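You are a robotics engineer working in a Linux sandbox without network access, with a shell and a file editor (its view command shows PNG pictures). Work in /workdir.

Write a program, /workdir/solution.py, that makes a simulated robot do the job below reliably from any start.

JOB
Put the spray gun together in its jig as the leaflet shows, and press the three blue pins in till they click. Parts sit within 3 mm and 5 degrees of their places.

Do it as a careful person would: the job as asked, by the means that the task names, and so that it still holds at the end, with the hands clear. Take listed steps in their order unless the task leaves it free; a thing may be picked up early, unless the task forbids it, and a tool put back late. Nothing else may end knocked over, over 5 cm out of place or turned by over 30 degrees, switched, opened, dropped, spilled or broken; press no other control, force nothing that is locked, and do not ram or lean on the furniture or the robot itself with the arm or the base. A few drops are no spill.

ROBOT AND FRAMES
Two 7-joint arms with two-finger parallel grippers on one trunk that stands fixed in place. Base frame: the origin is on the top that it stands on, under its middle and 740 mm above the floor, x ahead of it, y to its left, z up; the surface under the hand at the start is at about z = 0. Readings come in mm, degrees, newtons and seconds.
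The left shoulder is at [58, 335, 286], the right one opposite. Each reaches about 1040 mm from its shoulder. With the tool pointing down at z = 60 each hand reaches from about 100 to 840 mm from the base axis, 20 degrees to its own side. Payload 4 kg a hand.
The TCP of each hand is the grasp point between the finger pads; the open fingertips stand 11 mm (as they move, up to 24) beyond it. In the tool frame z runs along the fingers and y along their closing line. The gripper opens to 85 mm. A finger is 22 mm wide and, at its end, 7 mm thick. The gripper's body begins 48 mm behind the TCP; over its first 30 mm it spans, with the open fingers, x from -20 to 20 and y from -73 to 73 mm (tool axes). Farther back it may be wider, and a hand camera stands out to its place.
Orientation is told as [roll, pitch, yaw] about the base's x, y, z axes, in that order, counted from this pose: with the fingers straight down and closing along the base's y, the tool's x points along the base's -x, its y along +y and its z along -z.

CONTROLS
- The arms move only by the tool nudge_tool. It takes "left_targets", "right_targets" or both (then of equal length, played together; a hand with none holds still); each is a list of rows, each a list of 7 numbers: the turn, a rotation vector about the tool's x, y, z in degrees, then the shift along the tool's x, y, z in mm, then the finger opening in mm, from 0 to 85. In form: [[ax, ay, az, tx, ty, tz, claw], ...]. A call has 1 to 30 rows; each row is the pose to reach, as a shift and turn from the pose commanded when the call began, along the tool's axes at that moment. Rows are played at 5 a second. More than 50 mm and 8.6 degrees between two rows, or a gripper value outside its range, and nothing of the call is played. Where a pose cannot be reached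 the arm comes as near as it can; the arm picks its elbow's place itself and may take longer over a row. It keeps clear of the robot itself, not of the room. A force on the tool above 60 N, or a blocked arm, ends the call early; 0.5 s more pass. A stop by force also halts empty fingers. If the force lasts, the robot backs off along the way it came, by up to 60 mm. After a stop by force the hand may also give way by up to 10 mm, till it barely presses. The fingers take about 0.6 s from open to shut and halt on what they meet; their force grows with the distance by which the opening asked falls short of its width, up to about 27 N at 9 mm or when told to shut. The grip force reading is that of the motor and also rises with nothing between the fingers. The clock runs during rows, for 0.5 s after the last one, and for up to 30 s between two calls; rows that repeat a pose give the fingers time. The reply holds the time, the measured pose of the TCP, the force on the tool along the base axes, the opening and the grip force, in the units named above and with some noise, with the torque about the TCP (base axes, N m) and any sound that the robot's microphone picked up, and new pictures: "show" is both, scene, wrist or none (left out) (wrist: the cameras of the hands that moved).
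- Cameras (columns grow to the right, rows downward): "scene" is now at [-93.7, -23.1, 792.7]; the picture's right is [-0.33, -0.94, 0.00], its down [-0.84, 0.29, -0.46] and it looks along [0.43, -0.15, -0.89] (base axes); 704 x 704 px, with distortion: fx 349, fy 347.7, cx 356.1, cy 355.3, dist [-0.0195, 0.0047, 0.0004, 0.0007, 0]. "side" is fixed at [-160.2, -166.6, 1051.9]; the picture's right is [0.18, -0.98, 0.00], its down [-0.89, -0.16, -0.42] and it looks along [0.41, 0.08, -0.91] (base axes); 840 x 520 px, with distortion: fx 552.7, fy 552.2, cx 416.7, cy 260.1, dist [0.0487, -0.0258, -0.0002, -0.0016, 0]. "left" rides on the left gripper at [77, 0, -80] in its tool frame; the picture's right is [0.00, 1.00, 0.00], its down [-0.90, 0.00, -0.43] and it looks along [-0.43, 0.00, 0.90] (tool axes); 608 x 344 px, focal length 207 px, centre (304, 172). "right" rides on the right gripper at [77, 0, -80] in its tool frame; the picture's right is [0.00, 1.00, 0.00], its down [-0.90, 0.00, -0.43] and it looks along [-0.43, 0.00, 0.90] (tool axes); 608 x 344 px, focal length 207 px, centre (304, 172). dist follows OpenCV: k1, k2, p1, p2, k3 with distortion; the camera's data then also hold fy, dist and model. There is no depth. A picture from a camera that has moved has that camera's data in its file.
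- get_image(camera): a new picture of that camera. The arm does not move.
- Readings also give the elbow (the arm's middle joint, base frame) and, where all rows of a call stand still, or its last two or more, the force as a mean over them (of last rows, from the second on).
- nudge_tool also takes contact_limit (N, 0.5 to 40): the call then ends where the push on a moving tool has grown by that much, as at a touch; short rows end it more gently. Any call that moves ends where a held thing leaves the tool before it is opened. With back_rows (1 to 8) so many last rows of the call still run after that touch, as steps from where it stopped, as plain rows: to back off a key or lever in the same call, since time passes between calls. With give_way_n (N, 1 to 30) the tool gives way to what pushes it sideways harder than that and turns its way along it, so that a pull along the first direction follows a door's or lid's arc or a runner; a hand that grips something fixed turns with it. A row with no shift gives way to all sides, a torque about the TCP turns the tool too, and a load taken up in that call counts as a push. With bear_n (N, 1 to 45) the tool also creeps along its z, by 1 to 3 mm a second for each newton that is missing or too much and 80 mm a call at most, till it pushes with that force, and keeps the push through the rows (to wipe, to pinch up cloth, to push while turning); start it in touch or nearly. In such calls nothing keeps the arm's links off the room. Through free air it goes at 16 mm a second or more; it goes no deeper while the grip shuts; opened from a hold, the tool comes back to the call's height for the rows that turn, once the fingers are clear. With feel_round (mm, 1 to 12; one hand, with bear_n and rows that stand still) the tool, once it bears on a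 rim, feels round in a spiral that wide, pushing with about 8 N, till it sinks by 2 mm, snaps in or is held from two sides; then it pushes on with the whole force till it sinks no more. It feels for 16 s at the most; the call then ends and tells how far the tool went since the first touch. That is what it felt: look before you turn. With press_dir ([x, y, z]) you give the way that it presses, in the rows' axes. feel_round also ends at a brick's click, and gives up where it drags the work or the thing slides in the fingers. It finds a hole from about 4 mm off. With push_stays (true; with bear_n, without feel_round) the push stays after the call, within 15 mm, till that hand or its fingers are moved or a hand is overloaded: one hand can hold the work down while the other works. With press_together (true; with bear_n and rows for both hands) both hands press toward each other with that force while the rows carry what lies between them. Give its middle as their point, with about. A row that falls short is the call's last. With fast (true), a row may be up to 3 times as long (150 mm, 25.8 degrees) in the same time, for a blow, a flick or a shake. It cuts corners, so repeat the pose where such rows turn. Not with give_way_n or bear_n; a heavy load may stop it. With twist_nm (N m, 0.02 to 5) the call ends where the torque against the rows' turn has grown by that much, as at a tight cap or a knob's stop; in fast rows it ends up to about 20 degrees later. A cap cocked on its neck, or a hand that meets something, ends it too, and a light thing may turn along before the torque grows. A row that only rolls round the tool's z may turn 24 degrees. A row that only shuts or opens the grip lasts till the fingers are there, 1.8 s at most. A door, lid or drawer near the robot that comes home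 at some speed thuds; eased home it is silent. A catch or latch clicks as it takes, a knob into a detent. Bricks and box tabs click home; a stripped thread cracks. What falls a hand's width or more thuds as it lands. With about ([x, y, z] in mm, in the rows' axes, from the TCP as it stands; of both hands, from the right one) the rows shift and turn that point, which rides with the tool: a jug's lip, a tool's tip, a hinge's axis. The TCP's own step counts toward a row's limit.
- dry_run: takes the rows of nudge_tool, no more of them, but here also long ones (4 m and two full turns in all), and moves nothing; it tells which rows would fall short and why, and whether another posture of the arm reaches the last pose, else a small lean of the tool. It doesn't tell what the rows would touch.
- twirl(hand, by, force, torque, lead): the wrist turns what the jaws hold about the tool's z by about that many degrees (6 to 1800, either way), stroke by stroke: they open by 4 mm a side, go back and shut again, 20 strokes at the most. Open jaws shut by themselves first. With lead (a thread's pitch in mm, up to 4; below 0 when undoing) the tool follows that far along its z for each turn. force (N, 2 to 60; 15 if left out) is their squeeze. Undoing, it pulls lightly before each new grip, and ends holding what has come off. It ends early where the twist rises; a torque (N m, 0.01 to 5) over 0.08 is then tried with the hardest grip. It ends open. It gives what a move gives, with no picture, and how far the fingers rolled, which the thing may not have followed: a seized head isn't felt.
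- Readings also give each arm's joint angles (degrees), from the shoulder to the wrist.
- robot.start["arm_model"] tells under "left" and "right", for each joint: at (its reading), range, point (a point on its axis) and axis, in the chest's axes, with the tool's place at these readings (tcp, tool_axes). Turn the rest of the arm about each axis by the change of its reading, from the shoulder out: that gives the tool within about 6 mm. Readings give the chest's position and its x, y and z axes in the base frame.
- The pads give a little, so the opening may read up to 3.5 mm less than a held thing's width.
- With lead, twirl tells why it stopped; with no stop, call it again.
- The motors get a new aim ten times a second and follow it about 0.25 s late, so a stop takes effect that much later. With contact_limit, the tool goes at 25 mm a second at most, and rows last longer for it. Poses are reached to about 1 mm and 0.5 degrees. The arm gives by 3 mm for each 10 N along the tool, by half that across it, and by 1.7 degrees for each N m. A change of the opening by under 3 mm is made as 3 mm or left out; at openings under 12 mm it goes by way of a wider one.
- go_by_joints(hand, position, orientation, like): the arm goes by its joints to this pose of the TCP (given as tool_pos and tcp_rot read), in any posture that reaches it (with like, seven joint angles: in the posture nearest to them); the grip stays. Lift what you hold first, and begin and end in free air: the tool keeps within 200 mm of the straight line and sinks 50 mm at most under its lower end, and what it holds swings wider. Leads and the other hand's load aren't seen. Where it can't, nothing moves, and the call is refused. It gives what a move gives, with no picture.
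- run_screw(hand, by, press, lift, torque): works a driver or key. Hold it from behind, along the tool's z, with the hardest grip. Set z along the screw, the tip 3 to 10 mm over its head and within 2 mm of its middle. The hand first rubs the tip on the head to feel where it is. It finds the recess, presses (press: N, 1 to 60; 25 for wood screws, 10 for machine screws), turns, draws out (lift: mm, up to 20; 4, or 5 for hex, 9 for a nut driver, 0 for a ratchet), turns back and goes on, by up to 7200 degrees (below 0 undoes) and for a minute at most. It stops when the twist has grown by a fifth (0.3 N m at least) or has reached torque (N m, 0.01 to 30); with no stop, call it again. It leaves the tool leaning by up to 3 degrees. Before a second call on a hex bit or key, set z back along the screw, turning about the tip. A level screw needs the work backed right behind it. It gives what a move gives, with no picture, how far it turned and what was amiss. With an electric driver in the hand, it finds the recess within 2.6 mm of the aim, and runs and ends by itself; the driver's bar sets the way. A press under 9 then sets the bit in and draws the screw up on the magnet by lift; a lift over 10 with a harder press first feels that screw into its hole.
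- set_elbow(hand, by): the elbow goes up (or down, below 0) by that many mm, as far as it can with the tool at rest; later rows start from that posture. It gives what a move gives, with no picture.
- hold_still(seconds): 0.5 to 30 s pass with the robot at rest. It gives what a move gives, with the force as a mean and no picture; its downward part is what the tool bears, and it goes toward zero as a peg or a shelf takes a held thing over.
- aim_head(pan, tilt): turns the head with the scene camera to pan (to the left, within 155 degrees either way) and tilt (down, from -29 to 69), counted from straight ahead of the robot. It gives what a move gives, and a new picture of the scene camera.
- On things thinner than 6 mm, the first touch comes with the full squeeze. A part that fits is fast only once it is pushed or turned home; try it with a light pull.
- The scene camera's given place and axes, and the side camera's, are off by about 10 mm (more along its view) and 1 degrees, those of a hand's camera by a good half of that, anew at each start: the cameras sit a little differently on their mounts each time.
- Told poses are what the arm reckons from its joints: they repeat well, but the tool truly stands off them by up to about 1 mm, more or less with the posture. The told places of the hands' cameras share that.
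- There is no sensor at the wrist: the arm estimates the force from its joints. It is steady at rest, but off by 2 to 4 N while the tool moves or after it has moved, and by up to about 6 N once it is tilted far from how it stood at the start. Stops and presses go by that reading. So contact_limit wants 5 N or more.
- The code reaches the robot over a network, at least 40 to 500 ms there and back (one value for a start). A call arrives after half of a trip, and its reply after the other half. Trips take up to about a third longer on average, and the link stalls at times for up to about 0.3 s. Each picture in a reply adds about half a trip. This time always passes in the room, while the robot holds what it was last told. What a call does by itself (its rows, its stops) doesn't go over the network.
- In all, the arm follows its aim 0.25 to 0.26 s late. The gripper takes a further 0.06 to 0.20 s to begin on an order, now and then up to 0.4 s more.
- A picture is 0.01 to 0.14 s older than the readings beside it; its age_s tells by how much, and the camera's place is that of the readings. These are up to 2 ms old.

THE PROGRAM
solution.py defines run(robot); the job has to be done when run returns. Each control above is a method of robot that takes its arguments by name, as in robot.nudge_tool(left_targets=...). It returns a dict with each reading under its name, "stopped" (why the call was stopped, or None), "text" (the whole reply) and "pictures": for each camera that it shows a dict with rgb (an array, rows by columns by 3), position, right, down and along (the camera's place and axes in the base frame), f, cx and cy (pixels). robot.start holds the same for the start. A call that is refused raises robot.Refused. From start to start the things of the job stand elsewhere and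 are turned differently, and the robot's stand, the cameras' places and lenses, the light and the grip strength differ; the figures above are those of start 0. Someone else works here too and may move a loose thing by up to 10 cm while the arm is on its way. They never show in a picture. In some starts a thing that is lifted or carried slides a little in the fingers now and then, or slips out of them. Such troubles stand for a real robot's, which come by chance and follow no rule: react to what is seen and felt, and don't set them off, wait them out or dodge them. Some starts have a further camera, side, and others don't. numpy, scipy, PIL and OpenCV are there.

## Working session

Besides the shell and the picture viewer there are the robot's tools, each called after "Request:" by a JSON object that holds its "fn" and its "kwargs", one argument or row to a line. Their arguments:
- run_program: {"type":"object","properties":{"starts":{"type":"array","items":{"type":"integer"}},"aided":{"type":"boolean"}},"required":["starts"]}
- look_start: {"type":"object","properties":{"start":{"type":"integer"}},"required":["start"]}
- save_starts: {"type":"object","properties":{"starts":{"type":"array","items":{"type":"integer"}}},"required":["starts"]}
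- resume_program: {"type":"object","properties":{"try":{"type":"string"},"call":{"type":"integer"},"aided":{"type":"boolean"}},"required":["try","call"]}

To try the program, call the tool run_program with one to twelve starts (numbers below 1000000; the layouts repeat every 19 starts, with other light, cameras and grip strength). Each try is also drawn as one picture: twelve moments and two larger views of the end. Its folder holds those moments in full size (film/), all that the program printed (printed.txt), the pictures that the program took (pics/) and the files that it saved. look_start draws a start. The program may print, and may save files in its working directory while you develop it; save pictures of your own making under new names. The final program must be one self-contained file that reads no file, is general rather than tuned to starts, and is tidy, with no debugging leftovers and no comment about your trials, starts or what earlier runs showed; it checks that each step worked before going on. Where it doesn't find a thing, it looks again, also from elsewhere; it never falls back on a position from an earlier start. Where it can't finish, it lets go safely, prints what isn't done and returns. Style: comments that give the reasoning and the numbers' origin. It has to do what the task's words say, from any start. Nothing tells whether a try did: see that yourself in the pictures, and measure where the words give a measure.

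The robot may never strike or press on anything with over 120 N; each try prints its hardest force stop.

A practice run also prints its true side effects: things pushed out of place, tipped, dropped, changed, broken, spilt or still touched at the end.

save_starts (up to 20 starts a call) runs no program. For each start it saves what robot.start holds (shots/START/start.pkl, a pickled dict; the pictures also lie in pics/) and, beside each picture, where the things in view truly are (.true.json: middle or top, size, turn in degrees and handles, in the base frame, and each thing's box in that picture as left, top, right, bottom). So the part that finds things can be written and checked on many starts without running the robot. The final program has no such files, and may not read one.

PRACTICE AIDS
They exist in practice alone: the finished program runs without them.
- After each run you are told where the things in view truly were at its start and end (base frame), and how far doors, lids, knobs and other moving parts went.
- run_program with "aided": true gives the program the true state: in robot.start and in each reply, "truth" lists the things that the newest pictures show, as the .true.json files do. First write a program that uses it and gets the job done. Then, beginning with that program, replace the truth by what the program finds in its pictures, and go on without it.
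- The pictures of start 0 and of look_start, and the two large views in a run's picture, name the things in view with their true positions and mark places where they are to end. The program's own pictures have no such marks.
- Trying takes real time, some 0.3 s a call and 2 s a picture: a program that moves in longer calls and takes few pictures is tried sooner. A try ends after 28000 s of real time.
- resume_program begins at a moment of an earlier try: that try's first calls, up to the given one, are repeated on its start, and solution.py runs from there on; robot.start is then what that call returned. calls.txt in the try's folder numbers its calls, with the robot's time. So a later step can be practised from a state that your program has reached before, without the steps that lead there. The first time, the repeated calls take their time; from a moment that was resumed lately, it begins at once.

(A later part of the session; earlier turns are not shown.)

```bash
cd /workdir && cat src/j_job.py
```

```text
# ----------------------------------------------------------------------------
# The job.
# ----------------------------------------------------------------------------

TOUCH = 8  # N; the force reading itself strays by up to 4 N on the move
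CARRY = TOP + 14  # the height of a load's underside on its way: about 10 mm over the pins
HOME = TOP + 4.4  # the top of a pin's head once it has clicked
OVER_GUN = TOP + 9  # below this, the grips are laid out to clear the gun by its true shape
TRIES, DRAGS = 15, 10  # for each part
FREE, GRAZING = 1.5, 5  # rubs: a corner of a finger in the map's spare cell, and an edge of it
# Where a part that doesn't go down is tried next, in steps of twice its play: along the
# pads, where it can slide unseen, and across them.
PROBES = np.array([(0, 0), (1, 0), (-1, 0), (0, 1), (0, -1), (2, 0), (-2, 0)])
# Besides a mishap, a fit to a picture that shows nothing of use can end in one of the others.
TROUBLES = (Mishap, ArithmeticError, LookupError, ValueError, cv2.error)

# A way to take a part that lies at pose; with no place, it only gets to a better spot.
Way = collections.namedtuple("Way", "cost arm grip place pose")


def hover(tool):
    """The pose from which the hand looks before it grips: 45 mm up, and back if it leans."""
    return shifted(tool, 27 * UP - 18 * tool[:3, 2])


class Job:
    """The steps of the assembly, and what to do when one of them goes wrong."""

    def __init__(self, station):
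        self.station, self.finder = station, Finder(station)
        self.arm = station.arms[0]
        self.grip = None  # the one in use
        self.last = {}  # part: where it was last known to be
        self.attempt = None  # the arm and the tool's pose that it is working toward
        self.setbacks = []  # the attempts that have failed
        self.misses = collections.Counter()  # part: how often it didn't go down
        self.drags = collections.Counter()  # part: how often it was dragged

    # Choosing.

    def take_over(self, arm):
        self.arm = arm
        self.station.use(arm)

    def rooms(self):
        return {arm: self.station.room(arm) for arm in self.station.arms}

    def over_jig(self, part, pose):
        return self.station.jig_distance(carry(pose, part.shape.middle)) < 0

    def distaste(self, arm, tool):
        """A cost for what is like a failed attempt, for the fingers or for the arm."""
        cost = 0
        for other, failed in self.setbacks:
            distance, angle = apart(tool, failed)
            cost += max(1 - distance / 40, 0) * (3 * (tool[:3, 1] @ failed[:3, 1]) ** 2
                                                 + 6 * (arm is other) * max(1 - angle / 45, 0))
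        return cost

    def grip_cost(self, arm, pose, grip, room, above=0):
        """How bad it is to grip, or to let go of, a part at this pose."""
        if not grip.suits(pose):
            return np.inf
        tool = grip.tool(pose)
        cost = arm.cost(tool, room, grip.points, above)
        if cost < np.inf:
            cost += 0.8 * arm.cost(hover(tool), room, SWEEP, above) + self.distaste(arm, tool)
        return cost

    def ways_in(self, part, rooms):
        """Each arm and grip with which the part can be put in, with the best place for it."""
        ways = []
        for arm, grip in itertools.product(rooms, part.grips):
            costs = [self.grip_cost(arm, self.station.jig @ place, grip, rooms[arm], OVER_GUN)
                     for place in part.places]
            if min(costs) < np.inf:
                place = part.places[np.argmin(costs)]
                ways.append(Way(min(costs) + grip.cost, arm, grip, place, None))
        if not ways:
            raise Mishap(f"no arm reaches the place of the {part.name}")
        return ways

    def options(self, part, pose, above=0):
        """The ways to pick the part up, the best first; what is below above isn't minded."""
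        rooms = self.rooms()
        ways = self.ways_in(part, rooms)
        detour = 13 + min(way.cost for way in ways)  # every further lift may end in a drop
        if part is COVER_PART and self.over_jig(part, pose):
            ways = []  # it has to come off first, for a look at what it hides
        ways += [Way(detour + grip.cost, arm, grip, None, None)
                 for arm in rooms for grip in (*part.ferry, *part.passing)]
        turns = range(0, 360, 30) if part.stands(pose) else [0]  # on end, it has no front
        poses = [pose @ frame(turn=(turn, 0, 0)) for turn in turns]
        options = []
        for way, turned in itertools.product(ways, poses):
            change = 3 * (way.arm is not self.arm) + 2 * (way.arm.mount is None)
            cost = self.grip_cost(way.arm, turned, way.grip, rooms[way.arm], above)
            options.append(way._replace(pose=turned, cost=way.cost + change + cost))
        return sorted(options, key=lambda way: way.cost)

    def stage(self, part):
        """A free spot on the bench where the load can be put for an easy pick."""
        station, rooms, carrier, grip = self.station, self.rooms(), self.arm, self.grip
        pose = carrier.pose @ carrier.load[1]
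        ways = self.ways_in(part, rooms) if grip.rest == 0 else [
            Way(0, carrier, other, None, None) for other in (*part.ferry, *part.passing)
            if other.rest == 0 or other in part.passing]
        # The spots lie 40 mm apart.  A finger and its room to open take 20 mm beside the part.
        free = distance_to(~station.bench.bare | (rooms[carrier].close > 0))
        spots = GRID[::20, ::20][free[::20, ::20] > 25]
        spots = spots[spots[:, 0] > 110]  # beside the stand the arms are cramped
        goal = (carry(pose, part.shape.middle) + station.jig[:3, 3]) / 2
        appeal = np.minimum(free[cells(spots)], 90) / 8 - np.linalg.norm(spots - goal, axis=1) / 40
        best, count = (np.inf, None), 0
        for spot, yaw in itertools.product(spots[np.argsort(-appeal)], range(0, 360, 30)):
            target = flat(*spot[:2], yaw) @ part.lying_at(0, grip.rest)
            if free[cells(carry(target, part.shape.corners))].min() < 20:
                continue
            count += 1
            if count > 500 or (count > 100 and best[0] < 6):  # the load shouldn't hang for long
                break
            cost = self.grip_cost(carrier, target, grip, rooms[carrier])
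            cost += apart(pose, target)[1] / 200
            if cost < best[0]:
                cost += min(self.grip_cost(way.arm, target, way.grip, rooms[way.arm])
                            + way.cost + 3 * (way.arm is not carrier) for way in ways)
                if cost < best[0]:
                    best = cost, target
        if best[1] is None:
            raise Mishap(f"there is no free spot for the {part.name}")
        return best[1]

    # Looking and taking.

    def look_at(self, shape, pose, first):
        """A picture from above that the shape fills well; by the arm first, if that can."""
        station, spot, distance = self.station, carry(pose, shape.middle), 150 + shape.size / 2
        for arm in sorted(station.arms, key=lambda arm: arm is not first):
            if station.lookout(arm, spot, distance, station.room(arm, passing=True))[1] is not None:
                with contextlib.suppress(Refusal):
                    self.take_over(arm)
                    return station.look(arm, spot, distance)
        raise Refusal("no hand can get to look there")

    def find(self, part):
        """The part's pose, from a close look."""
        station, tried = self.station, []
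        for guess in self.finder.guesses(part, self.last.get(part)):
            spot = carry(guess, part.shape.middle)
            if any(np.linalg.norm((spot - other)[:2]) < 50 for other in tried):
                continue
            tried.append(spot)
            # The arm that can take it should look; a guess is too rough to mind what is beside it.
            way = self.options(part, guess, above=120)[0]
            try:
                view = self.look_at(part.shape, guess,
                                    way.arm if way.cost < np.inf else station.nearest(spot))
            except Mishap:
                continue
            self.finder.forget(part, guess)
            pose = self.finder.spot(part, view, spot)
            if pose is not None:
                self.last[part] = pose
                # The fingers hide what lies about 60 mm aside, and half of a small thing misleads.
                aside = np.linalg.norm(carry(pose, part.shape.middle) - spot)
                if aside > 40 and part.shape.size < 100:
                    self.look_again(part)
                return self.last[part]
            station.take_in(view, radius=1.2 * view.eye[2])
        raise Missing(f"the {part.name} isn't to be seen")

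    def look_again(self, part):
        """Better the part's last pose by a picture that has it in the middle."""
        pose = self.last[part]
        with contextlib.suppress(Refusal):
            view = self.look_at(part.shape, pose, self.arm)
            seen = self.finder.spot(part, view, carry(pose, part.shape.middle))
            self.last[part] = pose if seen is None else seen

    def sight(self, part, pose):
        """The part's pose from just above it; a pin that is to go in is also seen from the side."""
        arm, station = self.arm, self.station
        self.attempt = arm, self.grip.tool(pose)
        stops, views = [hover(self.attempt[1])], [self.finder.proof] * (part.shape is not PIN)
        if part.shape is PIN and self.grip in part.grips:
            room = station.room(arm, passing=True)
            sides = [stops[0] @ frame(way) for way in box((0,), (110, -110), (-20, -55))]
            costs = [arm.cost(side, room, hand_points(85)) for side in sides]
            if min(costs) < 10:
                stops.insert(0, sides[np.argmin(costs)])
        views += [station.view_from(arm, stop) for stop in stops]
        seen, share = self.finder.locate(part, views, pose)
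        if share < SURE:
            raise Mishap(f"the {part.name} isn't where it was")
        self.last[part] = seen
        return seen

    def grasp(self, part, arm, grip, pose, doubt=0):
        """Shut the fingers on the part, which is at this pose; its width is unsure by doubt."""
        arm.set_fingers(0)
        # The pads give by up to 3.5 mm.  A small part that is taken aslant turns to a lesser width.
        least = 2 if part.small and grip in part.ferry else max(grip.width - 4 - doubt, 2)
        if not least < arm.gap < grip.width + 2 + doubt:
            raise Mishap(f"the fingers didn't close on the {part.name}")
        # The closing fingers centre the part, and turn it till it lies along the pads.
        tips = frame(tip_beyond(grip.width) * UP)
        miss = inverse(arm.pose @ tips) @ pose @ grip.pose @ tips
        miss = frame(miss[:3, 3] * [1, 0, 1], turn_of(miss) * [0, 1, 0])
        arm.load = part.shape, tips @ miss @ inverse(grip.pose @ tips)

    def pick(self, part, pose):
        """Come down on the part from just above, grip it and lift it."""
        arm, grip = self.arm, self.grip
        tool = grip.tool(pose)
        arm.nudge((hover(tool), 85, 10), (hover(tool), grip.opening, 1),
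                  (shifted(tool, 22 * UP), grip.opening, 5), (tool, grip.opening, 3),
                  contact_limit=TOUCH)
        for _ in range(2):
            if 2 < apart(arm.pose, tool)[0] < 8:  # the hand backs off from a graze on the bench
                arm.aim = arm.pose
                arm.nudge((shifted(tool, UP), grip.opening, 1.5), contact_limit=TOUCH)
        if apart(arm.pose, tool)[0] > 2.5:
            raise Mishap(f"the fingers don't get down to the {part.name}")
        # A part that lies aslant is wider between the pads, by that share of its height.
        self.grasp(part, arm, grip, pose, LOOSE * abs((pose @ grip.pose)[2, 1]))
        self.finder.forget(part, pose)
        self.lift(part)

    def drags_for(self, part, pose):
        """(cost, arm, the tool's first and last pose, the part's new pose) of each possible drag.

        Under the shut fingertips a small part slides along lengthwise; sideways it rolls, at
        half their pace.
        """
        rooms = self.rooms()
        pose = flat(*pose[:2, 3], yaw_of(pose), pose[2, 3])
        middle, room, skin = part.shape.middle - 2 * UP, rooms[self.arm], hand_points(0)
        belly = middle + box((-9, 0, 9), (-2, 2), (0,))
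        around = middle + box(range(-16, 17, 4), range(-18, 19, 4), (0,))  # what the fingers need

        def crowding(move):
            """How little room there is after the move, and what stands in the part's way."""
            blocked = room.rub(carry(pose, belly + np.linspace(0, 1, 5)[:, None, None] * move))
            return (room.rub(carry(pose, around + move)) + 10 * (blocked.max() - blocked[0])
                    + abs(move).sum() / 30)

        # Moves are by a half or a whole of its length, and by half of its width.
        moves = [move for move in box((0, 14, -14, 28, -28), (0, 6, -6), (0,)) if move.any()]
        # The tips press a little under the top.  Where the hand has no room to stand upright,
        # they press with their lower edge, on a pin's head or else on its shaft.
        crowns = [piece.mean(0) + (piece[:, 2].max() - 1.5) * UP for piece in part.shape.pieces]
        touches = [(crowns[0] + (0, aside, 0), 0) for aside in (0, 4, -4)]
        touches += itertools.product(crowns, (30, 55, 65))
        for move, arm, yaw, (spot, lean) in itertools.product(
                sorted(moves, key=crowding)[:3], rooms, range(0, 360, 45), touches):
            edge = frame((11 * np.sign(lean), 0, 0)) @ FROM_TIPS
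            tools = [pose @ tool_pose(at, yaw, lean) @ edge
                     for at in (spot, spot + move * (1, 2, 0))]
            if all(rooms[arm].rub(carry(tool, skin)) < GRAZING for tool in tools):
                cost = sum(arm.cost(tool, rooms[arm], skin) for tool in (hover(tools[0]), *tools))
                cost += crowding(move) + 3 * (arm is not self.arm) + self.distaste(arm, tools[1])
                yield cost + (lean + spot[0]) / 8, arm, *tools, pose @ frame(move)

    def drag(self, part, pose):
        """Move a small part to where it is less hemmed in; tells whether there was room to."""
        cost, *best = min(self.drags_for(part, pose), key=lambda drag: drag[0], default=[np.inf])
        if cost == np.inf:
            return False
        arm, start, end, moved = best
        self.take_over(arm)
        self.drags[part] += 1
        self.setbacks.append((arm, end))  # if it is needed again, it hasn't helped
        arm.set_fingers(0)  # they stay shut till the hand is back in the open
        arm.travel(hover(start))
        arm.nudge((shifted(start, 16 * UP), 0, 6), (shifted(start, -3 * UP), 0, 1.5),
                  contact_limit=TOUCH)
        arm.nudge((shifted(arm.aim, (end - start)[:3, 3]), 0, 2), press_dir=arm.downward,
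< truncated lines 280-321 >
        grips = [grip for grip in part.ferry
                 if (grip.pose[1, 3] - own) * ahead > 65 and grip.pose[1, 0] * ahead > 0.9]
        back, held, ajar = frame(-60 * UP), giver.load[1], hand_points(30)

        def cost_of(arm, tool, room, points):
            """Each hand has to be able to stand there, and to back away."""
            return arm.cost(tool, room, points) + arm.cost(tool @ back, room, ajar)

        def best_grip(pose, room):
            costs = [grip.cost + cost_of(taker, pose @ grip.pose, room, ajar) for grip in grips]
            return min(costs), grips[np.argmin(costs)]

        # The hands meet between the arms, as low as they can and not over the jig.
        offers, spots = [], box(range(250, 600, 100), (-120, 0, 120), (85, 130, 180))
        for spot, yaw, roll in itertools.product(spots, range(0, 360, 45), (45, -45, 90, -90)):
            pose = frame(spot, yaw * UP) @ frame(turn=(0, roll, 0)) @ frame(-part.shape.middle)
            if max((pose @ inverse(held))[2, 2], -pose[2, 2]) < 0.1:  # no tool points up
                offers.append((cost_of(giver, pose @ inverse(held), rooms[giver], giver.skin())
                               + spot[2] / 25 + 5 * (station.jig_distance(spot) < 60), pose))
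        offers = sorted(offers, key=lambda offer: offer[0])[:60]
        _, pose = min(offers, key=lambda offer: offer[0] + best_grip(offer[1], rooms[taker])[0])
        giver.travel(pose @ inverse(held))
        self.see_load(part, station.view(giver))
        station.parked.discard(taker)
        pose = giver.pose @ giver.load[1]
        cost, grip = best_grip(pose, station.room(taker, passing=True))
        if cost == np.inf:
            raise Mishap(f"the other hand can't get at the {part.name}")
        tool = pose @ grip.pose
        taker.set_fingers(30)
        taker.travel(tool @ back)
        try:
            if taker.nudge((tool, 30, 4), contact_limit=TOUCH):
                raise Mishap(f"the other hand met something on its way to the {part.name}")
            self.grasp(part, taker, grip, pose, 5)  # on its side, its hub can be taken for its tail
            self.arm, self.grip = taker, grip
        finally:
            # Whichever hand is left over lets go and backs away.
            idle = giver if self.arm is taker else taker
            idle.set_fingers(35)
            idle.load = None
            idle.nudge((idle.aim @ back, 35, 12))
        self.take_over(taker)

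    # Putting.

    def bring(self, pose, rise):
        """Carry the load to at least rise mm over this pose."""
        arm = self.arm
        tool = pose @ inverse(arm.load[1])
        self.attempt = arm, tool
        arm.travel(shifted(tool, max(CARRY - carry(tool, arm.skin())[:, 2].min(), rise) * UP))

    def lower(self, part, pose, engage, limit=TOUCH):
        """Lower the load to this pose, slowly where it engages."""
        end = pose @ inverse(self.arm.load[1])
        legs = (engage + 3, 6), (max(engage - 6, 2), 1.5), (1.5, 3), (-0.3, 1)  # height, mm a row
        self.arm.nudge(*[(shifted(end, rise * UP), 0, stride) for rise, stride in legs],
                       contact_limit=limit)
        self.check_hold(part)

    def let_go(self):
        """Open the fingers a little, leave upward and open them fully."""
        arm = self.arm
        if arm.opening == 0:  # if they never shut, they may stand in a tight spot and would wedge
            arm.set_fingers(arm.gap + 6)
        arm.load = None
        arm.nudge((shifted(arm.aim, 26 * UP), arm.opening, 8), (hover(arm.aim), arm.opening, 12),
                  (hover(arm.aim), 85, 1))

    def set_down(self, part):
        """Put the load on a good spot of the bench."""
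        target = self.stage(part)
        self.bring(target, 11)
        self.check_hold(part)
        self.lower(part, shifted(target, 0.5 * UP), 3)
        self.last[part] = target
        self.let_go()

    def insert(self, part, place):
        """Put the load into its place, aiming by a picture that shows both."""
        arm, station = self.arm, self.station

        def is_down():
            self.check_hold(part)
            return (arm.pose @ arm.load[1] - station.jig @ place)[2, 3] < part.drop + part.snag

        # A cover that misses may turn what is under it, so that is seen to before each try.
        for _ in range(1 if part is COVER_PART else len(PROBES)):
            self.bring(station.jig @ place, part.engage + 8)
            self.check_hold(part)
            view = station.view(arm)
            if part is not SPRING_PART:  # that lies in the fingers' shadow
                self.see_load(part, view)
            if part is not COVER_PART:  # that hides the jig
                station.see_jig(view, view.mask(part.shape, arm.pose @ arm.load[1], 5))
            along, across = 2 * part.play * PROBES[self.misses[part] % len(PROBES)]
            closing = unit(arm.pose[:3, 1] * [1, 1, 0])
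            aside = along * np.cross(closing, UP) + across * closing + part.drop * UP
            # A pin's point has to bend the arm into line as it runs down the funnel of its hole.
            limit = 2 * TOUCH if part.shape is PIN else TOUCH
            self.lower(part, shifted(station.jig @ place, aside), part.engage, limit)
            if part.shape is PIN and not is_down():  # it stands on the funnel's rim: feel for that
                arm.nudge((arm.aim, 0, 1), bear_n=9, feel_round=4, press_dir=arm.downward)
            if is_down():
                self.last[part], self.misses[part] = station.jig @ place, 0
                return self.let_go()
            self.misses[part] += 1
            self.lift(part)
        raise Mishap(f"the {part.name} doesn't go down to its place")

    def press(self, part):
        """Push a pin that stands in its hole home, with the shut fingertips."""
        station, options = self.station, []
        hole = (station.jig @ part.places[0])[:2, 3]
        for (arm, room), yaw, lean in itertools.product(self.rooms().items(), range(0, 360, 30),
                                                        LEANS[:3]):
            # Leaning tips rest on the rim of the head's top, 4.35 mm from its middle.
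            height = HOME + 4.35 * abs(np.tan(np.radians(lean)))
            home = tool_pose((*hole, height), yaw, lean) @ FROM_TIPS
            cost = sum(arm.cost(shifted(home, rise * UP), room, hand_points(0), OVER_GUN)
                       for rise in (-5, 40))
            cost += abs(lean) / 4 + 6 * (arm is not self.arm) + apart(home, arm.pose)[1] / 100
            options.append((cost + self.distaste(arm, home), arm, home))
        _, arm, home = min(options, key=lambda option: option[0])
        self.take_over(arm)
        self.attempt = arm, home
        arm.travel(shifted(home, 40 * UP))
        arm.glide(shifted(home, 21 * UP), 0)
        for push in (22, 40):  # N; a push fit takes 30 at the most, and the arm gives 0.3 mm a N
            more = float(np.clip(push - arm.reading("force")[2], TOUCH, push))  # than it has now
            arm.nudge((shifted(home, -(0.3 * push + 2) * UP), 0, 1.5), contact_limit=more)
            # A pin that hasn't clicked stands 7 mm higher; with none, the tips are on the cover.
            level = abs(arm.pose[2, 3] - home[2, 3]) < 2.2
            if level and station.reply["heard"]:
                break
        arm.nudge((shifted(home, 36 * UP), 0, 8), (shifted(home, 36 * UP), 85, 1))
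        if not level:
            raise Mishap(f"{part.name} doesn't click in")

    # Checking.

    def sits(self, part, view):
        """Whether the picture shows the part well inside the 3 mm and 5 degrees allowed.

        For a pin it is enough that it stands in its hole.
        """
        station = self.station
        station.see_jig(view, view.mask(part.shape, station.jig @ part.places[0], 4))
        place = station.jig @ part.places[0]
        if part.shape is PIN:
            seen, share = fit_stub(view, place)
            return share > 0.55 and apart(seen, place)[0] < 7
        if part is SPRING_PART:  # its fit strays by 2.5 mm and 4 degrees; its pocket is tighter
            seen, share = fit_coil(view, place)
            return share > SURE and apart(seen, place)[0] < 4 and apart(seen, place)[1] < 10
        seen, share = fit_near(part, [view], place, ASKEW if part.shape.size > 150 else LEVEL)
        # A height shows less surely than a place, but what rides on a rib is 4.5 mm up.
        shifts = carry(seen - place, [(0, 0, 0), part.shape.middle]) * [1, 1, 0.7]
        off = np.linalg.norm(shifts, axis=1).max()
        return share > SURE and off < 2.4 and apart(seen, place)[1] < 4

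    def seems_in(self, part):
        """The same, from a picture taken for the purpose."""
        place = self.station.jig @ part.places[0]
        return self.sits(part, self.look_at(part.shape, place, self.arm))

    def review(self, tool):
        """Before the cover hides them, see where the jig is and that the inner parts still sit.

        The hand looks from over its pose with the cover, where the arm has the same error.
        """
        station = self.station
        self.attempt = self.arm, tool
        view = station.view_from(self.arm, shifted(tool, 70 * UP))
        for part in list(station.fitted):
            if not (self.sits(part, view) or self.seems_in(part)):
                del station.fitted[part]
                raise Mishap(f"the {part.name} has shifted")
        station.see_jig(view)

    # The steps.

    def clear_ways(self, part, pose):
        """The possible ways to pick the part up, and whether it is too hemmed in for them.

        Fingers that close on a wall along with a small part would lift the shell.
        """
        ways = [way for way in self.options(part, pose) if way.cost < np.inf]
        if not part.small or part.stands(pose):
            return ways, False
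        rooms = self.rooms()
        rubs = [rooms[way.arm].rub(carry(way.grip.tool(pose), way.grip.points)) for way in ways]
        least = min(rubs, default=np.inf)
        limit = FREE if least <= FREE else GRAZING
        # In the shell a graze is put up with only where two drags have found no better place.
        wary = self.over_jig(part, pose) and self.drags[part] < 2
        hemmed = least > (FREE if wary else GRAZING)
        return [way for way, rub in zip(ways, rubs) if rub <= limit], hemmed

    def fetch(self, part):
        """Take the part and put it in; it is first moved if it lies badly for that."""
        station, pose = self.station, self.find(part)
        for _ in range(7):  # enough to drag it out, turn it over twice and set it down afresh
            ways, hemmed = self.clear_ways(part, pose)
            if hemmed and self.drags[part] < DRAGS and self.drag(part, pose):
                pose = self.find(part)
                continue
            if not ways:
                raise Mishap(f"no hand can take the {part.name} as it lies")
            _, arm, self.grip, place, planned = ways[0]
            other = next(other for other in station.arms if other is not arm)
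            if self.grip in part.passing and other.mount is None:
                self.take_over(other)  # its camera has to be measured while its hand is empty
            if part is COVER_PART and place is not None:
                self.take_over(arm)
                self.review(self.grip.tool(station.jig @ place))
            self.take_over(arm)
            pose, room = self.sight(part, planned), station.room(arm)
            now, before = (self.grip_cost(arm, at, self.grip, room) for at in (pose, planned))
            if now > before + 3:
                continue  # as it truly lies, another grip may suit it better
            self.pick(part, pose)
            if place is not None:
                return self.insert(part, place)
            if self.grip in part.passing:
                self.hand_over(part, other)
            self.set_down(part)
            pose = self.find(part)
        raise Mishap(f"the {part.name} can't be brought into a good grip")

    def step(self, part):
        """One try at the leaflet's step for this part."""
        station, self.attempt = self.station, None
        if station.plate is None:
            station.survey()
            self.take_over(station.nearest(station.jig[:3, 3]))
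            # The search for the spring puts its block on the map.
            next(self.finder.sightings(SPRING_PART, station.overviews), None)
        # After a mishap over the jig, the part may be in its place all the same.
        if not (part in self.last and self.over_jig(part, self.last[part]) and self.seems_in(part)):
            self.fetch(part)
            self.grip = None
            if not self.sits(part, station.view(self.arm)):
                raise Mishap(f"the {part.name} doesn't seem to sit right")
        place = part.places[0]
        if part.shape is PIN:
            self.press(part)
            place = shifted(place, (HOME - place[2, 3]) * UP)
        station.fitted[part] = place

    def recover(self, part):
        """Bring the hand into free air, empty, and note where the part may be."""
        arm = self.arm
        if self.attempt:
            self.setbacks.append(self.attempt)
        if self.holds():
            with contextlib.suppress(*TROUBLES):
                self.set_down(part)
        self.grip = None
        if arm.load:  # a move ends where its load falls, so that lies about under the hand
            held = arm.pose @ arm.load[1]
            self.last[part] = part.lying_at(carry(held, part.shape.middle))
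            if self.holds():  # with no better spot, it is lowered onto what is under it
                height = carry(held, part.shape.corners)[:, 2].min()
                stride = max(2, height / 25)  # a call has 30 rows at the most
                arm.nudge((shifted(arm.aim, -height * UP), 0, stride), contact_limit=TOUCH)
        if arm.load or arm.opening < 85:
            self.let_go()

    def assemble(self):
        """Take the steps in the leaflet's order, each till it works; gives the parts left over."""
        failures = collections.Counter()
        while True:
            left = [part for part in PARTS if part not in self.station.fitted]
            if not left or failures[left[0]] >= TRIES:
                return left
            try:
                self.step(left[0])
            except TROUBLES as why:
                print(f"Setback: {why}.")
                failures[left[0]] += getattr(why, "weight", 1)
                with contextlib.suppress(*TROUBLES):
                    self.recover(left[0])


def run(robot):
    job = Job(Station(robot))
    left = job.assemble()
    if job.station.jig is not None:  # else the hands have never come down
        with contextlib.suppress(*TROUBLES):
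            job.station.park(job.arm)
    if left:
        print("Not done: " + ", ".join(part.name for part in left) + ".")
    else:
        print("The spray gun is put together.")
```

```bash
cd /workdir && sed -n 376,746p runs/044_start140/log.txt | cut -c1-170 | grep -v '^ *#[0-9]* [0-9]*s [lr] nudge' | head -260
```

```text
  #183 570s l go (459.9,-15.1,80.4|-50,-0,-30) q[59,37,31,120,-100,24,-73] stopped (left hand): the held thing left the tool; the commanded pose is now the measured  
      TRUTH push pin [471, -27, 12, 97, 0]
  #184 572s l nu (460.0,-15.1,130.4|-50,-0,-30) gap 0.0 F[-1, 1, 0]  
      TRUTH push pin [471, -27, 14, 97, 0]
   TRAVEL FAILED 180 (418.0,-248.0,85.1|-50,0,-30) stopped (left hand): the held thing left the tool
Setback: stopped (left hand): the held thing left the tool.
  #185 574s l nu (460.0,-15.0,130.4|-50,-0,-30) gap 5.9 F[-1, 1, 0]  
  #186 577s l nu (454.6,-8.4,172.7|-50,-0,-30) gap 85.1 F[-1, 1, 1]  
===== pin 2 at call 186
    options (457.4,-28.1,5.8|[0. 0. 0.]) 120 lD1:7.3 rD0:7.7 rD1:8.2 lD0:8.3 rub 0.1
  #187 583s l go (440.8,-45.5,63.6|210,-0,25) q[75,48,27,92,7,42,-92]  
    fit v188 PIN [-0.1  0.3 -0.   2.9 -1.3] 0.97/38
    fit v188 PIN [-0.1 -0.5  0.   2.4  0.3] 0.29/35
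    fit v188 PIN [0.1 0.6 0.  0.  0.  0. ] 0.42/33
    fit v188 PIN [-0.8 -0.5  0.  -0.   0.  -0. ] 0.50/18
  #189 586s l go (455.4,-15.9,64.1|195,0,25) q[65,42,16,102,26,30,-91]  
  #190 589s l go (470.7,15.3,63.4|180,-0,25) q[48,39,-1,111,57,23,-100]  
  #191 592s l go (501.0,74.5,64.0|150,-0,25) q[8,40,-32,118,92,19,-86]  
    fit v192 PIN [-0.2  0.2  0.   1.5 -0.8] 1.00/35
    fit v192 PIN [-0.3 -0.7  0.   1.   0.1] 0.47/38
    fit v192 PIN [-0.2  0.1  0.  -0.  -0.   0.9] 0.78/18
    fit v192 PIN [-0.8 -1.3  0.  -0.  -0.   0.1] 0.41/32
    options (529.9,70.4,6.5|[  3.6   3.7 -88.5]) 0 lD0:4.4 lD1:5.9 lF9:17.8 lF11:18.0 rub 0.0
  #193 602s l go (453.4,109.8,79.8|114,19,14) q[-5,45,-30,100,-4,45,52]  
  #194 608s l go (418.3,136.7,92.6|91,0,55) q[-38,55,-40,123,-53,30,149]  
  #196 610s l go (528.8,93.4,61.4|91,0,56) q[-11,56,-14,102,-66,49,150]  
    fit v195 PIN+PIN [ 0.2  0.1  1.1 -0.4 -6.9] 0.85/26 0.85/33
    fit v197 PIN [-0.  -0.3 -0.   0.1 -0. ] 0.88/33
  #198 616s l nu (529.4,80.8,22.1|92,0,60) gap 25.7 F[-2, 2, 2]  
  #199 617s l nu (529.5,80.9,22.2|92,0,60) gap 11.9 F[-2, 2, 2]  
      TRUTH push pin [530, 57, 6, -1, 90]
  #200 620s l nu (529.5,81.2,70.8|91,0,60) gap 11.9 F[-2, 2, 0] off[0.8 0.  0.1]  
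      TRUTH push pin [530, 57, 55, -4, 90]
  #201 621s l go (529.7,81.6,121.5|91,0,60) q[-12,51,-14,103,-67,55,146] off[-0.1  0.2 -0.1]  
      TRUTH push pin [530, 58, 105, -5, 90]
  #202 626s l go (375.3,-110.8,129.0|47,0,10) q[40,42,-14,83,-1,56,83] off[-0.2  0.8  0.2]  
      TRUTH push pin [373, -112, 100, -137, 36]
  #203 628s l go (412.6,-264.3,84.7|11,0,-30) q[72,62,1,54,33,65,83] off[-0.1  0.2  0.1]  
      TRUTH push pin [429, -261, 61, -172, 5]
    fit v204 PIN [-0.2  0.  -0.1 -0.   0.  -0. ] 0.38/26
    fit v204 PLATE [ 0.4 -0.4 -0.1 -0.1] 1.00/344
    fit v204 PLATE+GUN [-0.   0.1 -0.  -0.  -0.8  0.1 -0.1  0.2] 1.00/344 0.74/393
  #205 632s l nu (411.4,-264.1,61.8|10,0,-30) gap 11.9 F[-1, 1, 4] off[-0.2  0.2  0.3]  
      TRUTH push pin [428, -261, 38, 163, 2]
    lower pin 2 short 0.9
  #206 634s l nu (411.6,-263.9,60.7|10,0,-30) gap 18.5 F[-1, 1, 2] off[-0.8  0.  -0.8]  
  #207 637s l nu (402.9,-265.3,103.5|10,0,-30) gap 85.1 F[0, 1, 0]  
    fit v208 PLATE [ 0.3 -0.6 -0.  -0.2] 1.00/249
    fit v208 PLATE+GUN [-0.   1.1 -0.  -0.  -0.9  0.3  0.   0.4] 1.00/245 0.78/351
    blob v208 (427.4,-261.0,50.6|[ 69.3  69.3 -69.3]) moved [-2.  -0.3] 0.82
    sits pin 2 True
  #209 641s l go (428.9,-260.8,102.1|30,-0,-0) q[58,66,-1,32,1,82,92]  
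  #210 642s l nu (429.5,-260.1,83.3|30,-0,-0) gap 0.0 F[-1, 0, 0]  
  #211 647s l nu (431.0,-261.4,66.3|30,-0,-0) gap 0.0 F[-2, 4, 17]  
      TRUTH push pin [428, -262, 29, 163, 5]
  #212 651s l nu (430.9,-261.9,62.4|30,-1,-0) gap 0.0 F[-4, 10, 35]  snap
      TRUTH gun valve [350, -178, 20, -90, 0]
      TRUTH push pin [429, -262, 26, 163, 3]
  #213 654s l nu (426.4,-259.1,71.7|30,1,0) gap 84.8 F[-1, 2, 0]  
      TRUTH push pin [428, -262, 25, 163, 0]
===== pin 3 at call 213
    options (404.1,554.2,5.8|[  0.    0.  -79.5]) 120 rD0:inf rD1:inf lD0:inf lD1:inf rub 564.3
  #214 661s l go (429.6,-173.9,74.2|62,0,7) q[35,59,-35,65,26,62,51]  
  #215 666s l go (433.7,-46.3,76.2|110,1,16) q[9,50,-52,102,54,38,-15]  
  #216 674s l go (440.4,167.2,81.4|189,0,32) q[24,33,-22,135,104,36,-149]  
  #217 675s l go (442.0,210.2,82.5|205,0,36) q[27,34,-19,135,96,43,-157]  
  #218 679s l go (448.6,422.8,87.5|-76,0,52) q[18,50,2,102,45,68,-154]  
  #219 680s l go (450.4,465.7,88.5|-60,-0,55) q[9,55,0,90,40,80,-154]  
    fit v220 PIN [-1.1  2.5  0.   0.4 -0.2] 0.52/21
    fit v220 PIN [-0.6  0.3  0.  -0.5  0.2] 0.40/20
  #221 684s l go (450.1,465.6,137.0|-60,0,55) q[17,50,14,91,32,78,-143]  
  #222 686s l go (450.3,465.9,185.3|-60,0,55) q[26,47,29,90,25,79,-132]  
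  #223 687s l go (450.5,465.2,232.7|-60,0,55) q[25,43,27,88,28,85,-130]  
  #224 694s l go (335.1,518.1,340.7|241,-25,-13) q[2,24,38,82,3,102,-24]  
  #225 703s l go (266.5,578.2,168.9|150,0,25) q[-36,21,48,124,-44,62,142]  
  #226 704s l go (265.9,577.6,120.2|150,-0,25) q[-43,27,42,127,-52,56,152]  
    options (295.4,574.6,6.6|[  4.1   4.2 -89.5]) 0 rD0:inf rD1:inf lD0:inf lD1:inf rub 278.8
NODRAG pin 3
    dragged from (295.4,574.6,6.6|[  4.1   4.2 -89.5]) to (295.4,574.6,6.6|[  4.1   4.2 -89.5])
Setback: no hand can take the pin 3 as it lies.
===== pin 3 at call 227
    options (295.4,574.6,6.6|[  4.1   4.2 -89.5]) 120 lF70:31.7 lF67:34.4 lF69:45.4 lF64:66.4 rub 201.4
  #228 708s l go (265.7,577.9,120.6|150,-0,25) q[-44,27,40,127,-51,56,151]  
  #230 714s l go (172.7,640.0,339.7|160,-0,0) q[8,14,96,99,-14,82,111]  
    options (486.3,-24.0,5.8|[  0.   0. 174.]) 120 lF5:15.7 lF13:16.1 lF12:16.6 lF7:17.6 rub 17.0
  #233 722s l go (324.6,277.2,184.9|154,-0,14) q[93,28,118,140,-46,54,80]  
  #234 727s l go (443.1,-5.2,63.6|150,-0,25) q[75,42,43,120,-88,20,67]  
    fit v235 PIN [-1.1 -0.8  0.   1.1  0.2] 0.29/35
    fit v235 PIN [ 1.1  0.1  0.   0.  -0.   0.1] 0.56/18
    options (406.7,553.7,5.8|[  0.    0.  -85.5]) 120 rD0:inf rD1:inf lD0:inf lD1:inf rub 516.4
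  #236 737s l go (448.3,293.8,129.5|245,-0,44) q[81,54,69,120,-9,34,-82]  
  #237 741s l go (451.7,465.0,138.6|-60,-0,55) q[25,52,27,90,24,75,-135]  
  #238 742s l go (451.0,465.0,88.3|-60,-0,55) q[18,56,15,90,31,74,-145]  
    fit v239 PIN [-2.2 -2.6  0.  -3.8  0.3] 0.43/21
    fit v239 PIN [-0.3  2.8  0.  -0.5 -0.5] 0.53/19
  #240 746s l go (450.9,465.2,184.6|-60,-0,55) q[26,48,29,90,25,79,-132]  
  #241 748s l go (450.9,464.8,328.9|-60,-0,55) q[28,37,32,80,29,96,-120]  
  #242 751s l go (387.8,517.3,320.5|258,-32,10) q[-22,27,-16,79,27,102,-73]  
  #243 755s l go (325.6,569.7,311.2|220,-1,-8) q[-89,30,-75,90,26,90,-28]  
  #244 760s l go (261.9,622.2,63.3|180,0,25) q[-116,48,-58,132,60,17,14]  
    fit v245 PIN [ 0.  -0.7 -0.  -3.4 -0.3] 0.59/32
    fit v245 PIN [-0.3  1.1 -0.   3.9 -0.7] 0.59/32
    options (420.2,604.6,6.5|[-3.9  4.2 86.6]) 0 rD0:inf rD1:inf lD0:inf lD1:inf rub 471.7
NODRAG pin 3
    dragged from (420.2,604.6,6.5|[-3.9  4.2 86.6]) to (420.2,604.6,6.5|[-3.9  4.2 86.6])
Setback: no hand can take the pin 3 as it lies.
===== pin 3 at call 245
    options (420.2,604.6,6.5|[-3.9  4.2 86.6]) 120 rD0:inf rD1:inf lD0:inf lD1:inf rub 471.7
  #246 766s l go (259.8,619.7,197.4|180,-0,2) q[-106,27,-67,113,28,57,27]  
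  #247 768s l go (316.0,619.0,198.9|180,0,-9) q[-80,32,-54,100,31,71,15]  
  #248 770s l go (438.2,617.4,200.7|180,0,-20) q[-51,47,-42,70,34,94,9]  
  #249 773s l go (437.8,617.9,70.6|180,0,-20) q[-38,50,-13,79,20,71,18]  
  #251 778s l go (438.0,617.9,114.2|180,0,-20) q[-31,46,0,78,10,74,27]  
  #252 779s l go (437.9,617.4,157.2|180,0,-20) q[-24,43,13,76,2,79,34]  
  #253 781s l go (437.8,617.6,200.6|180,0,-20) q[-16,42,28,72,-5,85,41]  
  #254 783s l go (326.1,621.4,245.8|176,-0,-17) q[-12,27,40,92,-3,77,55]  
  #255 787s l go (172.3,640.0,339.9|160,-0,-0) q[8,14,96,99,-14,82,110]  
    options (486.5,-24.8,5.8|[  0.   0. 171.]) 120 lF5:15.7 lF13:16.1 lF12:16.6 lF7:17.5 rub 24.6
  #258 795s l go (342.2,236.9,167.9|154,-0,16) q[97,20,102,140,-45,39,64]  
  #259 799s l go (443.9,-5.6,64.2|150,-0,25) q[75,42,43,120,-88,20,68]  
    fit v260 PIN [-0.4 -0.3  0.   0.7  0.2] 0.33/36
    fit v260 PIN [0.7 0.3 0.  0.  0.  0.1] 0.56/18
    options (352.7,-197.6,5.8|[0. 0. 0.]) 120 lD1:6.0 lF2:14.7 lF3:14.7 lF12:15.7 rub 21.1
  #265 812s l go (335.9,-180.5,64.0|150,0,25) q[96,48,42,102,-40,22,-5]  
    options (416.6,-100.0,5.8|[0. 0. 0.]) 120 lD1:4.3 lD0:5.2 lF2:14.2 lF3:14.2 rub 80.0
  #267 817s l go (400.2,-82.6,64.3|150,0,25) q[84,44,42,114,-68,18,36]  
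    fit v268 PIN [ 0.3  0.7  0.  -0.9  0.2] 0.41/37
    fit v268 PIN [0.7 1.8 0.  0.  0.  0.5] 0.36/28
    options (416.6,-300.0,5.8|[0. 0. 0.]) 120 rF2:16.5 rF3:16.5 rF12:17.5 rF48:17.5 rub 33.5
  #269 824s l go (279.7,300.0,209.9|155,0,12) q[95,34,136,140,-38,67,86]  
  #270 829s l go (172.4,640.6,340.3|160,0,-0) q[7,14,95,99,-14,83,110]  
  #271 834s r go (429.8,-334.2,64.4|270,0,25) q[-43,42,-32,116,-6,35,111]  
    options (226.6,-100.0,5.8|[0. 0. 0.]) 120 rF5:15.3 rF8:15.4 rF2:15.4 rF3:15.4 rub 1.4
  #273 839s r go (270.0,-116.9,64.2|-30,0,25) q[1,39,-32,123,-3,36,123]  
    options (226.6,-300.0,5.8|[0. 0. 0.]) 120 rF7:17.4 rF10:17.6 lF2:18.4 lF3:18.4 rub 1.2
  #275 843s r go (269.7,-317.4,64.1|-30,-0,25) q[-33,37,-33,128,12,43,142]  
    options (606.6,-300.0,5.8|[0. 0. 0.]) 120 rD0:inf rD1:inf lD0:inf lD1:inf rub 510.3
    options (606.6,100.0,5.8|[0. 0. 0.]) 120 rD0:8.2 lD0:11.8 rD1:11.8 lD1:15.0 rub 0.9
  #277 851s r go (339.6,-100.0,113.9|240,-0,25) q[50,19,27,141,-88,22,118]  
  #278 857s r go (432.5,8.4,113.7|195,0,25) q[91,43,61,116,-59,28,20]  
  #279 863s r go (589.9,117.0,64.3|150,0,25) q[59,64,23,52,5,61,-81]  
    options (416.6,100.0,5.8|[0. 0. 0.]) 120 rD1:4.5 rD0:5.7 rF2:14.2 rF3:14.2 rub 7.6
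  #281 868s r go (395.7,99.8,63.8|180,0,25) q[74,43,16,100,26,28,-86]  
    fit v282 PIN [ 0.9 -1.   0.   1.  -1.3] 0.69/42
    fit v282 PIN [0.2 0.8 0.  0.  0.  0.5] 0.26/42
  #283 872s r go (438.2,-35.7,64.0|180,-0,25) q[50,36,0,118,66,21,-111]  
    fit v284 PIN [-0.2 -0.5  0.  -0.2  0.2] 0.24/37
    fit v284 PIN [ 0.8  0.8  0.   0.  -0.  -0. ] 0.47/19
    options (477.1,-47.9,6.4|[ -3.9   2.9 107.4]) 0 rF31:20.9 rF28:22.0 rF25:23.1 rF27:23.1 rub 0.5
  #285 879s r go (390.9,-35.9,68.7|50,-0,5) q[69,44,42,101,-34,54,-141]  
  #286 881s r go (469.7,-37.0,69.2|17,0,-0) q[70,56,62,94,-54,64,-155]  
    fit v287 PIN [ 0.2 -2.8 -0.   0.3 -0. ] 0.08/37
Setback: the pin 3 isn't where it was.
===== pin 3 at call 287
    options (477.1,-47.9,6.4|[ -3.9   2.9 107.4]) 120 rF7:19.8 rF10:19.8 rF16:20.7 rF15:21.3 rub 39.1
  #288 886s r go (372.5,-29.5,67.3|67,0,9) q[65,43,30,99,-20,53,-140]  
  #289 890s r go (443.3,-17.9,63.6|150,0,25) q[65,42,16,103,24,36,-103]  
    fit v290 PIN [-0.1 -0.7  0.  -1.5  0.3] 0.32/37
    fit v290 PIN [-1.2 -0.3  0.  -0.  -0.  -0.1] 0.53/19
  #291 901s r go (308.4,-328.6,202.0|175,0,12) q[104,24,130,139,-30,49,40]  
  #292 907s r go (172.3,-640.7,340.0|200,0,0) q[7,14,96,99,-14,82,110]  
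    options (352.7,-197.6,5.8|[0. 0. 0.]) 120 lD1:9.0 rF2:13.6 rF3:13.6 rF12:14.5 rub 21.1
  #299 924s l go (258.8,208.7,195.0|155,-0,13) q[123,36,132,142,-40,59,57]  
  #300 929s l go (318.9,-93.9,92.9|151,-0,22) q[91,36,34,115,-21,17,-17]  
  #301 931s l go (335.8,-180.3,63.4|150,-0,25) q[88,45,28,101,-12,18,-30]  
    options (416.6,-100.0,5.8|[0. 0. 0.]) 120 lD1:4.3 lD0:5.2 lF2:14.2 lF3:14.2 rub 81.7
  #303 936s l go (399.5,-82.7,64.2|150,0,25) q[77,40,30,113,-45,10,16]  
    fit v304 PIN [ 0.1  0.7  0.  -0.7  0.1] 0.61/38
    fit v304 PIN [0.6 2.1 0.  0.  0.  0.4] 0.40/30
  #305 941s l go (442.4,-7.1,63.6|150,0,25) q[74,42,43,120,-87,20,66]  
    fit v306 PIN [-0.4 -0.3  0.   1.1  0.2] 0.29/35
    fit v306 PIN [ 0.7  0.   0.  -0.  -0.  -0.1] 0.44/18
    options (479.3,-13.0,6.6|[   5.9    3.3 -120.6]) 0 lF70:23.7 lF72:23.9 lF75:24.1 lF69:24.8 rub 0.2
  #307 947s l go (412.2,-20.9,68.9|1,-0,1) q[52,42,12,94,-12,46,145]  
  #308 949s l go (468.4,-22.2,69.0|-15,0,-1) q[41,45,0,86,1,48,154]  
    fit v309 PIN [-0.9  0.6 -0.  -0.7  0.1] 0.06/35
Setback: the pin 3 isn't where it was.
===== pin 3 at call 309
    options (479.3,-13.0,6.6|[   5.9    3.3 -120.6]) 120 lF5:17.9 lF13:19.7 lF12:20.0 rF5:20.1 rub 17.7
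  #310 960s l go (372.5,-37.6,64.6|158,0,19) q[79,38,33,116,-35,17,-1]  
  #311 965s l go (442.6,-42.5,63.9|210,-0,25) q[81,51,39,93,-7,41,-80]  
    fit v312 PIN [ 0.  -0.5  0.  -1.6  0.1] 0.31/35
    fit v312 PIN [-0.5 -0.4  0.  -0.   0.   0. ] 0.50/18
  #313 976s l go (299.7,318.8,210.2|184,-0,12) q[111,25,135,138,-28,51,37]  
  #314 982s l go (172.7,639.7,340.6|160,0,0) q[7,14,96,99,-14,83,110]  
    options (406.8,552.9,5.8|[  0.    0.  -85.5]) 120 rD0:inf rD1:inf lD0:inf lD1:inf rub 514.4
  #317 990s l go (407.6,451.9,255.7|160,0,0) q[34,20,72,105,-21,69,64]  
  #318 999s l go (407.6,451.9,138.0|-90,-0,55) q[62,58,65,122,6,35,-104]  
  #319 1002s l go (407.4,452.2,88.7|-90,-0,55) q[47,53,38,122,38,38,-142]  
    fit v320 PIN [-0.3 -2.2 -0.   3.5  0.5] 0.31/26
    fit v320 PIN [ 2.2 -4.3 -0.   3.1 -1. ] 0.45/20
    options (352.7,-197.6,5.8|[0. 0. 0.]) 120 lD1:6.0 lF2:14.7 lF3:14.7 lF12:15.7 rub 21.1
  #325 1013s l go (336.0,365.6,85.7|258,-0,51) q[72,50,42,135,30,30,-142]  
  #326 1015s l go (276.5,105.0,75.7|222,-0,39) q[91,39,17,123,34,44,-147]  
  #327 1018s l go (292.1,-154.0,65.3|186,-0,27) q[88,46,14,93,25,42,-104]  
  #328 1020s l go (331.8,-197.4,63.4|180,-0,25) q[76,49,1,84,34,45,-99]  
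    options (416.6,-100.0,5.8|[0. 0. 0.]) 120 lD1:4.7 lD0:5.7 lF2:14.2 lF3:14.2 rub 82.0
  #330 1023s l go (395.4,-99.9,64.0|180,0,25) q[64,43,-1,100,44,34,-101]  
    fit v331 PIN [0.1 0.8 0.  0.  0.1] 0.51/37
    fit v331 PIN [ 0.   1.7  0.  -0.  -0.  -0.1] 0.32/28
  #332 1026s l go (438.0,-25.0,63.9|180,0,25) q[55,39,0,109,52,26,-102]  
    fit v333 PIN [-0.8  0.4  0.  -0.1  0.5] 0.34/35
    fit v333 PIN [-1.1  0.   0.  -0.   0.  -0. ] 0.50/18
    options (478.7,-13.7,6.6|[   5.8    3.4 -119.9]) 0 lF79:26.9 lF75:27.9 lF78:28.2 lF76:28.8 rub 1.0
  #334 1037s l go (406.3,-26.2,68.7|47,-0,-2) q[29,45,-30,94,30,49,62]  
  #335 1039s l go (466.8,-26.6,69.5|30,0,-5) q[28,48,-28,86,32,53,83]  
    fit v336 PIN [ 4.  -1.8  0.  -2.9 -0. ] 0.24/34
Setback: the pin 3 isn't where it was.
===== pin 3 at call 336
    options (478.7,-13.7,6.6|[   5.8    3.4 -119.9]) 120 lF5:20.8 rF5:21.8 lF8:22.0 lF10:22.1 rub 13.7
  #337 1046s l go (368.4,-13.6,65.5|116,-0,17) q[54,33,14,119,-48,18,66]  
  #338 1049s l go (442.0,-7.9,63.3|150,0,25) q[66,38,30,119,-81,11,62]  
    fit v339 PIN [0.7 0.6 0.  1.  0.3] 0.29/34
    fit v339 PIN [-0.9 -1.   0.  -0.   0.   0.5] 0.50/18
  #340 1060s l go (273.2,396.4,235.7|156,0,9) q[73,29,134,133,-31,71,100]  
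  #341 1064s l go (172.5,640.5,340.1|160,0,0) q[7,14,96,99,-14,83,110]  
    options (352.7,-197.6,5.8|[0. 0. 0.]) 120 lD1:6.0 lF2:14.7 lF3:14.7 lF12:15.7 rub 21.1
  #348 1082s l go (258.9,208.5,195.2|155,-0,13) q[124,36,132,142,-40,59,57]  
  #349 1087s l go (318.8,-94.1,92.8|151,-0,22) q[91,36,34,115,-19,17,-19]  
  #350 1089s l go (336.2,-180.4,63.9|150,-0,25) q[88,45,29,101,-13,19,-29]  
    options (416.6,-100.0,5.8|[0. 0. 0.]) 120 lD1:4.3 lD0:5.2 lF2:14.2 lF3:14.2 rub 81.7
  #352 1094s l go (400.1,-82.6,63.8|150,0,25) q[76,40,29,113,-46,11,17]  
    fit v353 PIN [ 0.3  0.6  0.  -1.3  0. ] 0.51/37
    fit v353 PIN [0.6 1.5 0.  0.  0.  0.3] 0.45/29
  #354 1099s l go (442.5,-7.8,63.3|150,0,25) q[75,42,43,119,-87,20,66]  
    fit v355 PIN [0.7 0.3 0.  1.  0.1] 0.29/34
    fit v355 PIN [-1.  -0.5  0.  -0.   0.   0.7] 0.50/18
    options (479.0,-13.2,6.6|[   5.8    3.4 -119.7]) 0 rF70:32.0 rF67:32.4 rF69:32.4 lF72:33.7 rub 0.2
  #356 1106s l go (274.2,396.4,236.4|156,-0,9) q[73,29,134,133,-31,71,100]  
  #357 1109s l go (172.8,640.0,340.0|160,0,0) q[7,14,96,99,-14,82,111]  
  #358 1113s r go (376.0,-215.9,154.1|-60,-0,-1) q[70,26,67,121,-30,52,134]  
  #359 1116s r go (468.3,-23.2,68.7|-15,-0,-2) q[53,44,25,93,-21,47,146]  
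    fit v360 PIN [-1.7  1.1 -0.  -0.9  0.1] 0.05/37
Setback: the pin 3 isn't where it was.
===== pin 3 at call 360
    options (479.0,-13.2,6.6|[   5.8    3.4 -119.7]) 120 rF5:19.5 rF7:20.8 rF10:20.8 rF13:21.4 rub 15.5
  #361 1124s r go (441.9,-42.3,64.0|210,0,25) q[64,37,34,126,-102,16,89]  
    fit v362 PIN [ 0.6 -0.1  0.  -0.6  0.2] 0.29/38
    fit v362 PIN [-0.8 -0.4  0.   0.   0.   0.1] 0.47/19
  #363 1136s r go (280.6,-401.3,229.5|204,0,10) q[70,28,131,133,-33,70,102]  
  #364 1140s r go (172.8,-640.8,340.0|200,-0,0) q[7,14,95,99,-14,83,111]  
    options (407.4,513.3,5.8|[ 0.  0. 90.]) 120 rD0:inf rD1:inf lD0:inf lD1:inf rub 229.7
  #367 1153s l go (333.0,515.1,148.9|-78,0,22) q[41,35,79,129,-23,37,-52]  
  #368 1156s l go (424.2,497.4,120.9|-60,0,25) q[30,45,60,108,-17,51,-87]  
    options (352.7,-197.6,5.8|[0. 0. 0.]) 120 lD1:6.0 lF2:14.7 lF3:14.7 lF12:15.7 rub 21.1
  #374 1168s l go (343.2,-111.4,71.2|195,-0,25) q[81,44,15,95,22,41,-102]  
  #375 1170s l go (331.4,-197.9,64.1|180,0,25) q[83,50,14,85,21,41,-90]  
    options (416.6,-100.0,5.8|[0. 0. 0.]) 120 lD1:4.7 lD0:5.7 lF2:14.2 lF3:14.2 rub 80.0
  #377 1173s l go (395.9,-99.8,64.4|180,0,25) q[75,43,16,101,25,28,-85]  
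    fit v378 PIN [ 0.2  0.8  0.  -0.1  0. ] 0.50/36
    fit v378 PIN [0.3 1.4 0.  0.  0.  0.3] 0.34/29
  #379 1176s l go (437.8,-24.6,63.9|180,0,25) q[67,40,17,110,30,19,-82]  
    fit v380 PIN [-0.1  0.4  0.  -0.8  0. ] 0.29/35
    fit v380 PIN [-0.6 -0.9  0.  -0.   0.  -0.5] 0.50/18
    options (479.4,-13.0,6.6|[   5.8    3.3 -120. ]) 0 lF75:35.7 lF72:35.9 lF69:36.5 lF67:36.7 rub 0.1
  #381 1181s l go (365.6,-24.7,66.2|130,0,17) q[36,35,-17,118,39,15,-36]  
  #382 1189s l go (471.3,-23.5,69.9|15,-0,-4) q[27,48,-28,86,31,51,100]  
    fit v383 PIN [ 1.6 -1.   0.   0.4 -0. ] 0.06/36
Setback: the pin 3 isn't where it was.
===== pin 3 at call 383
```

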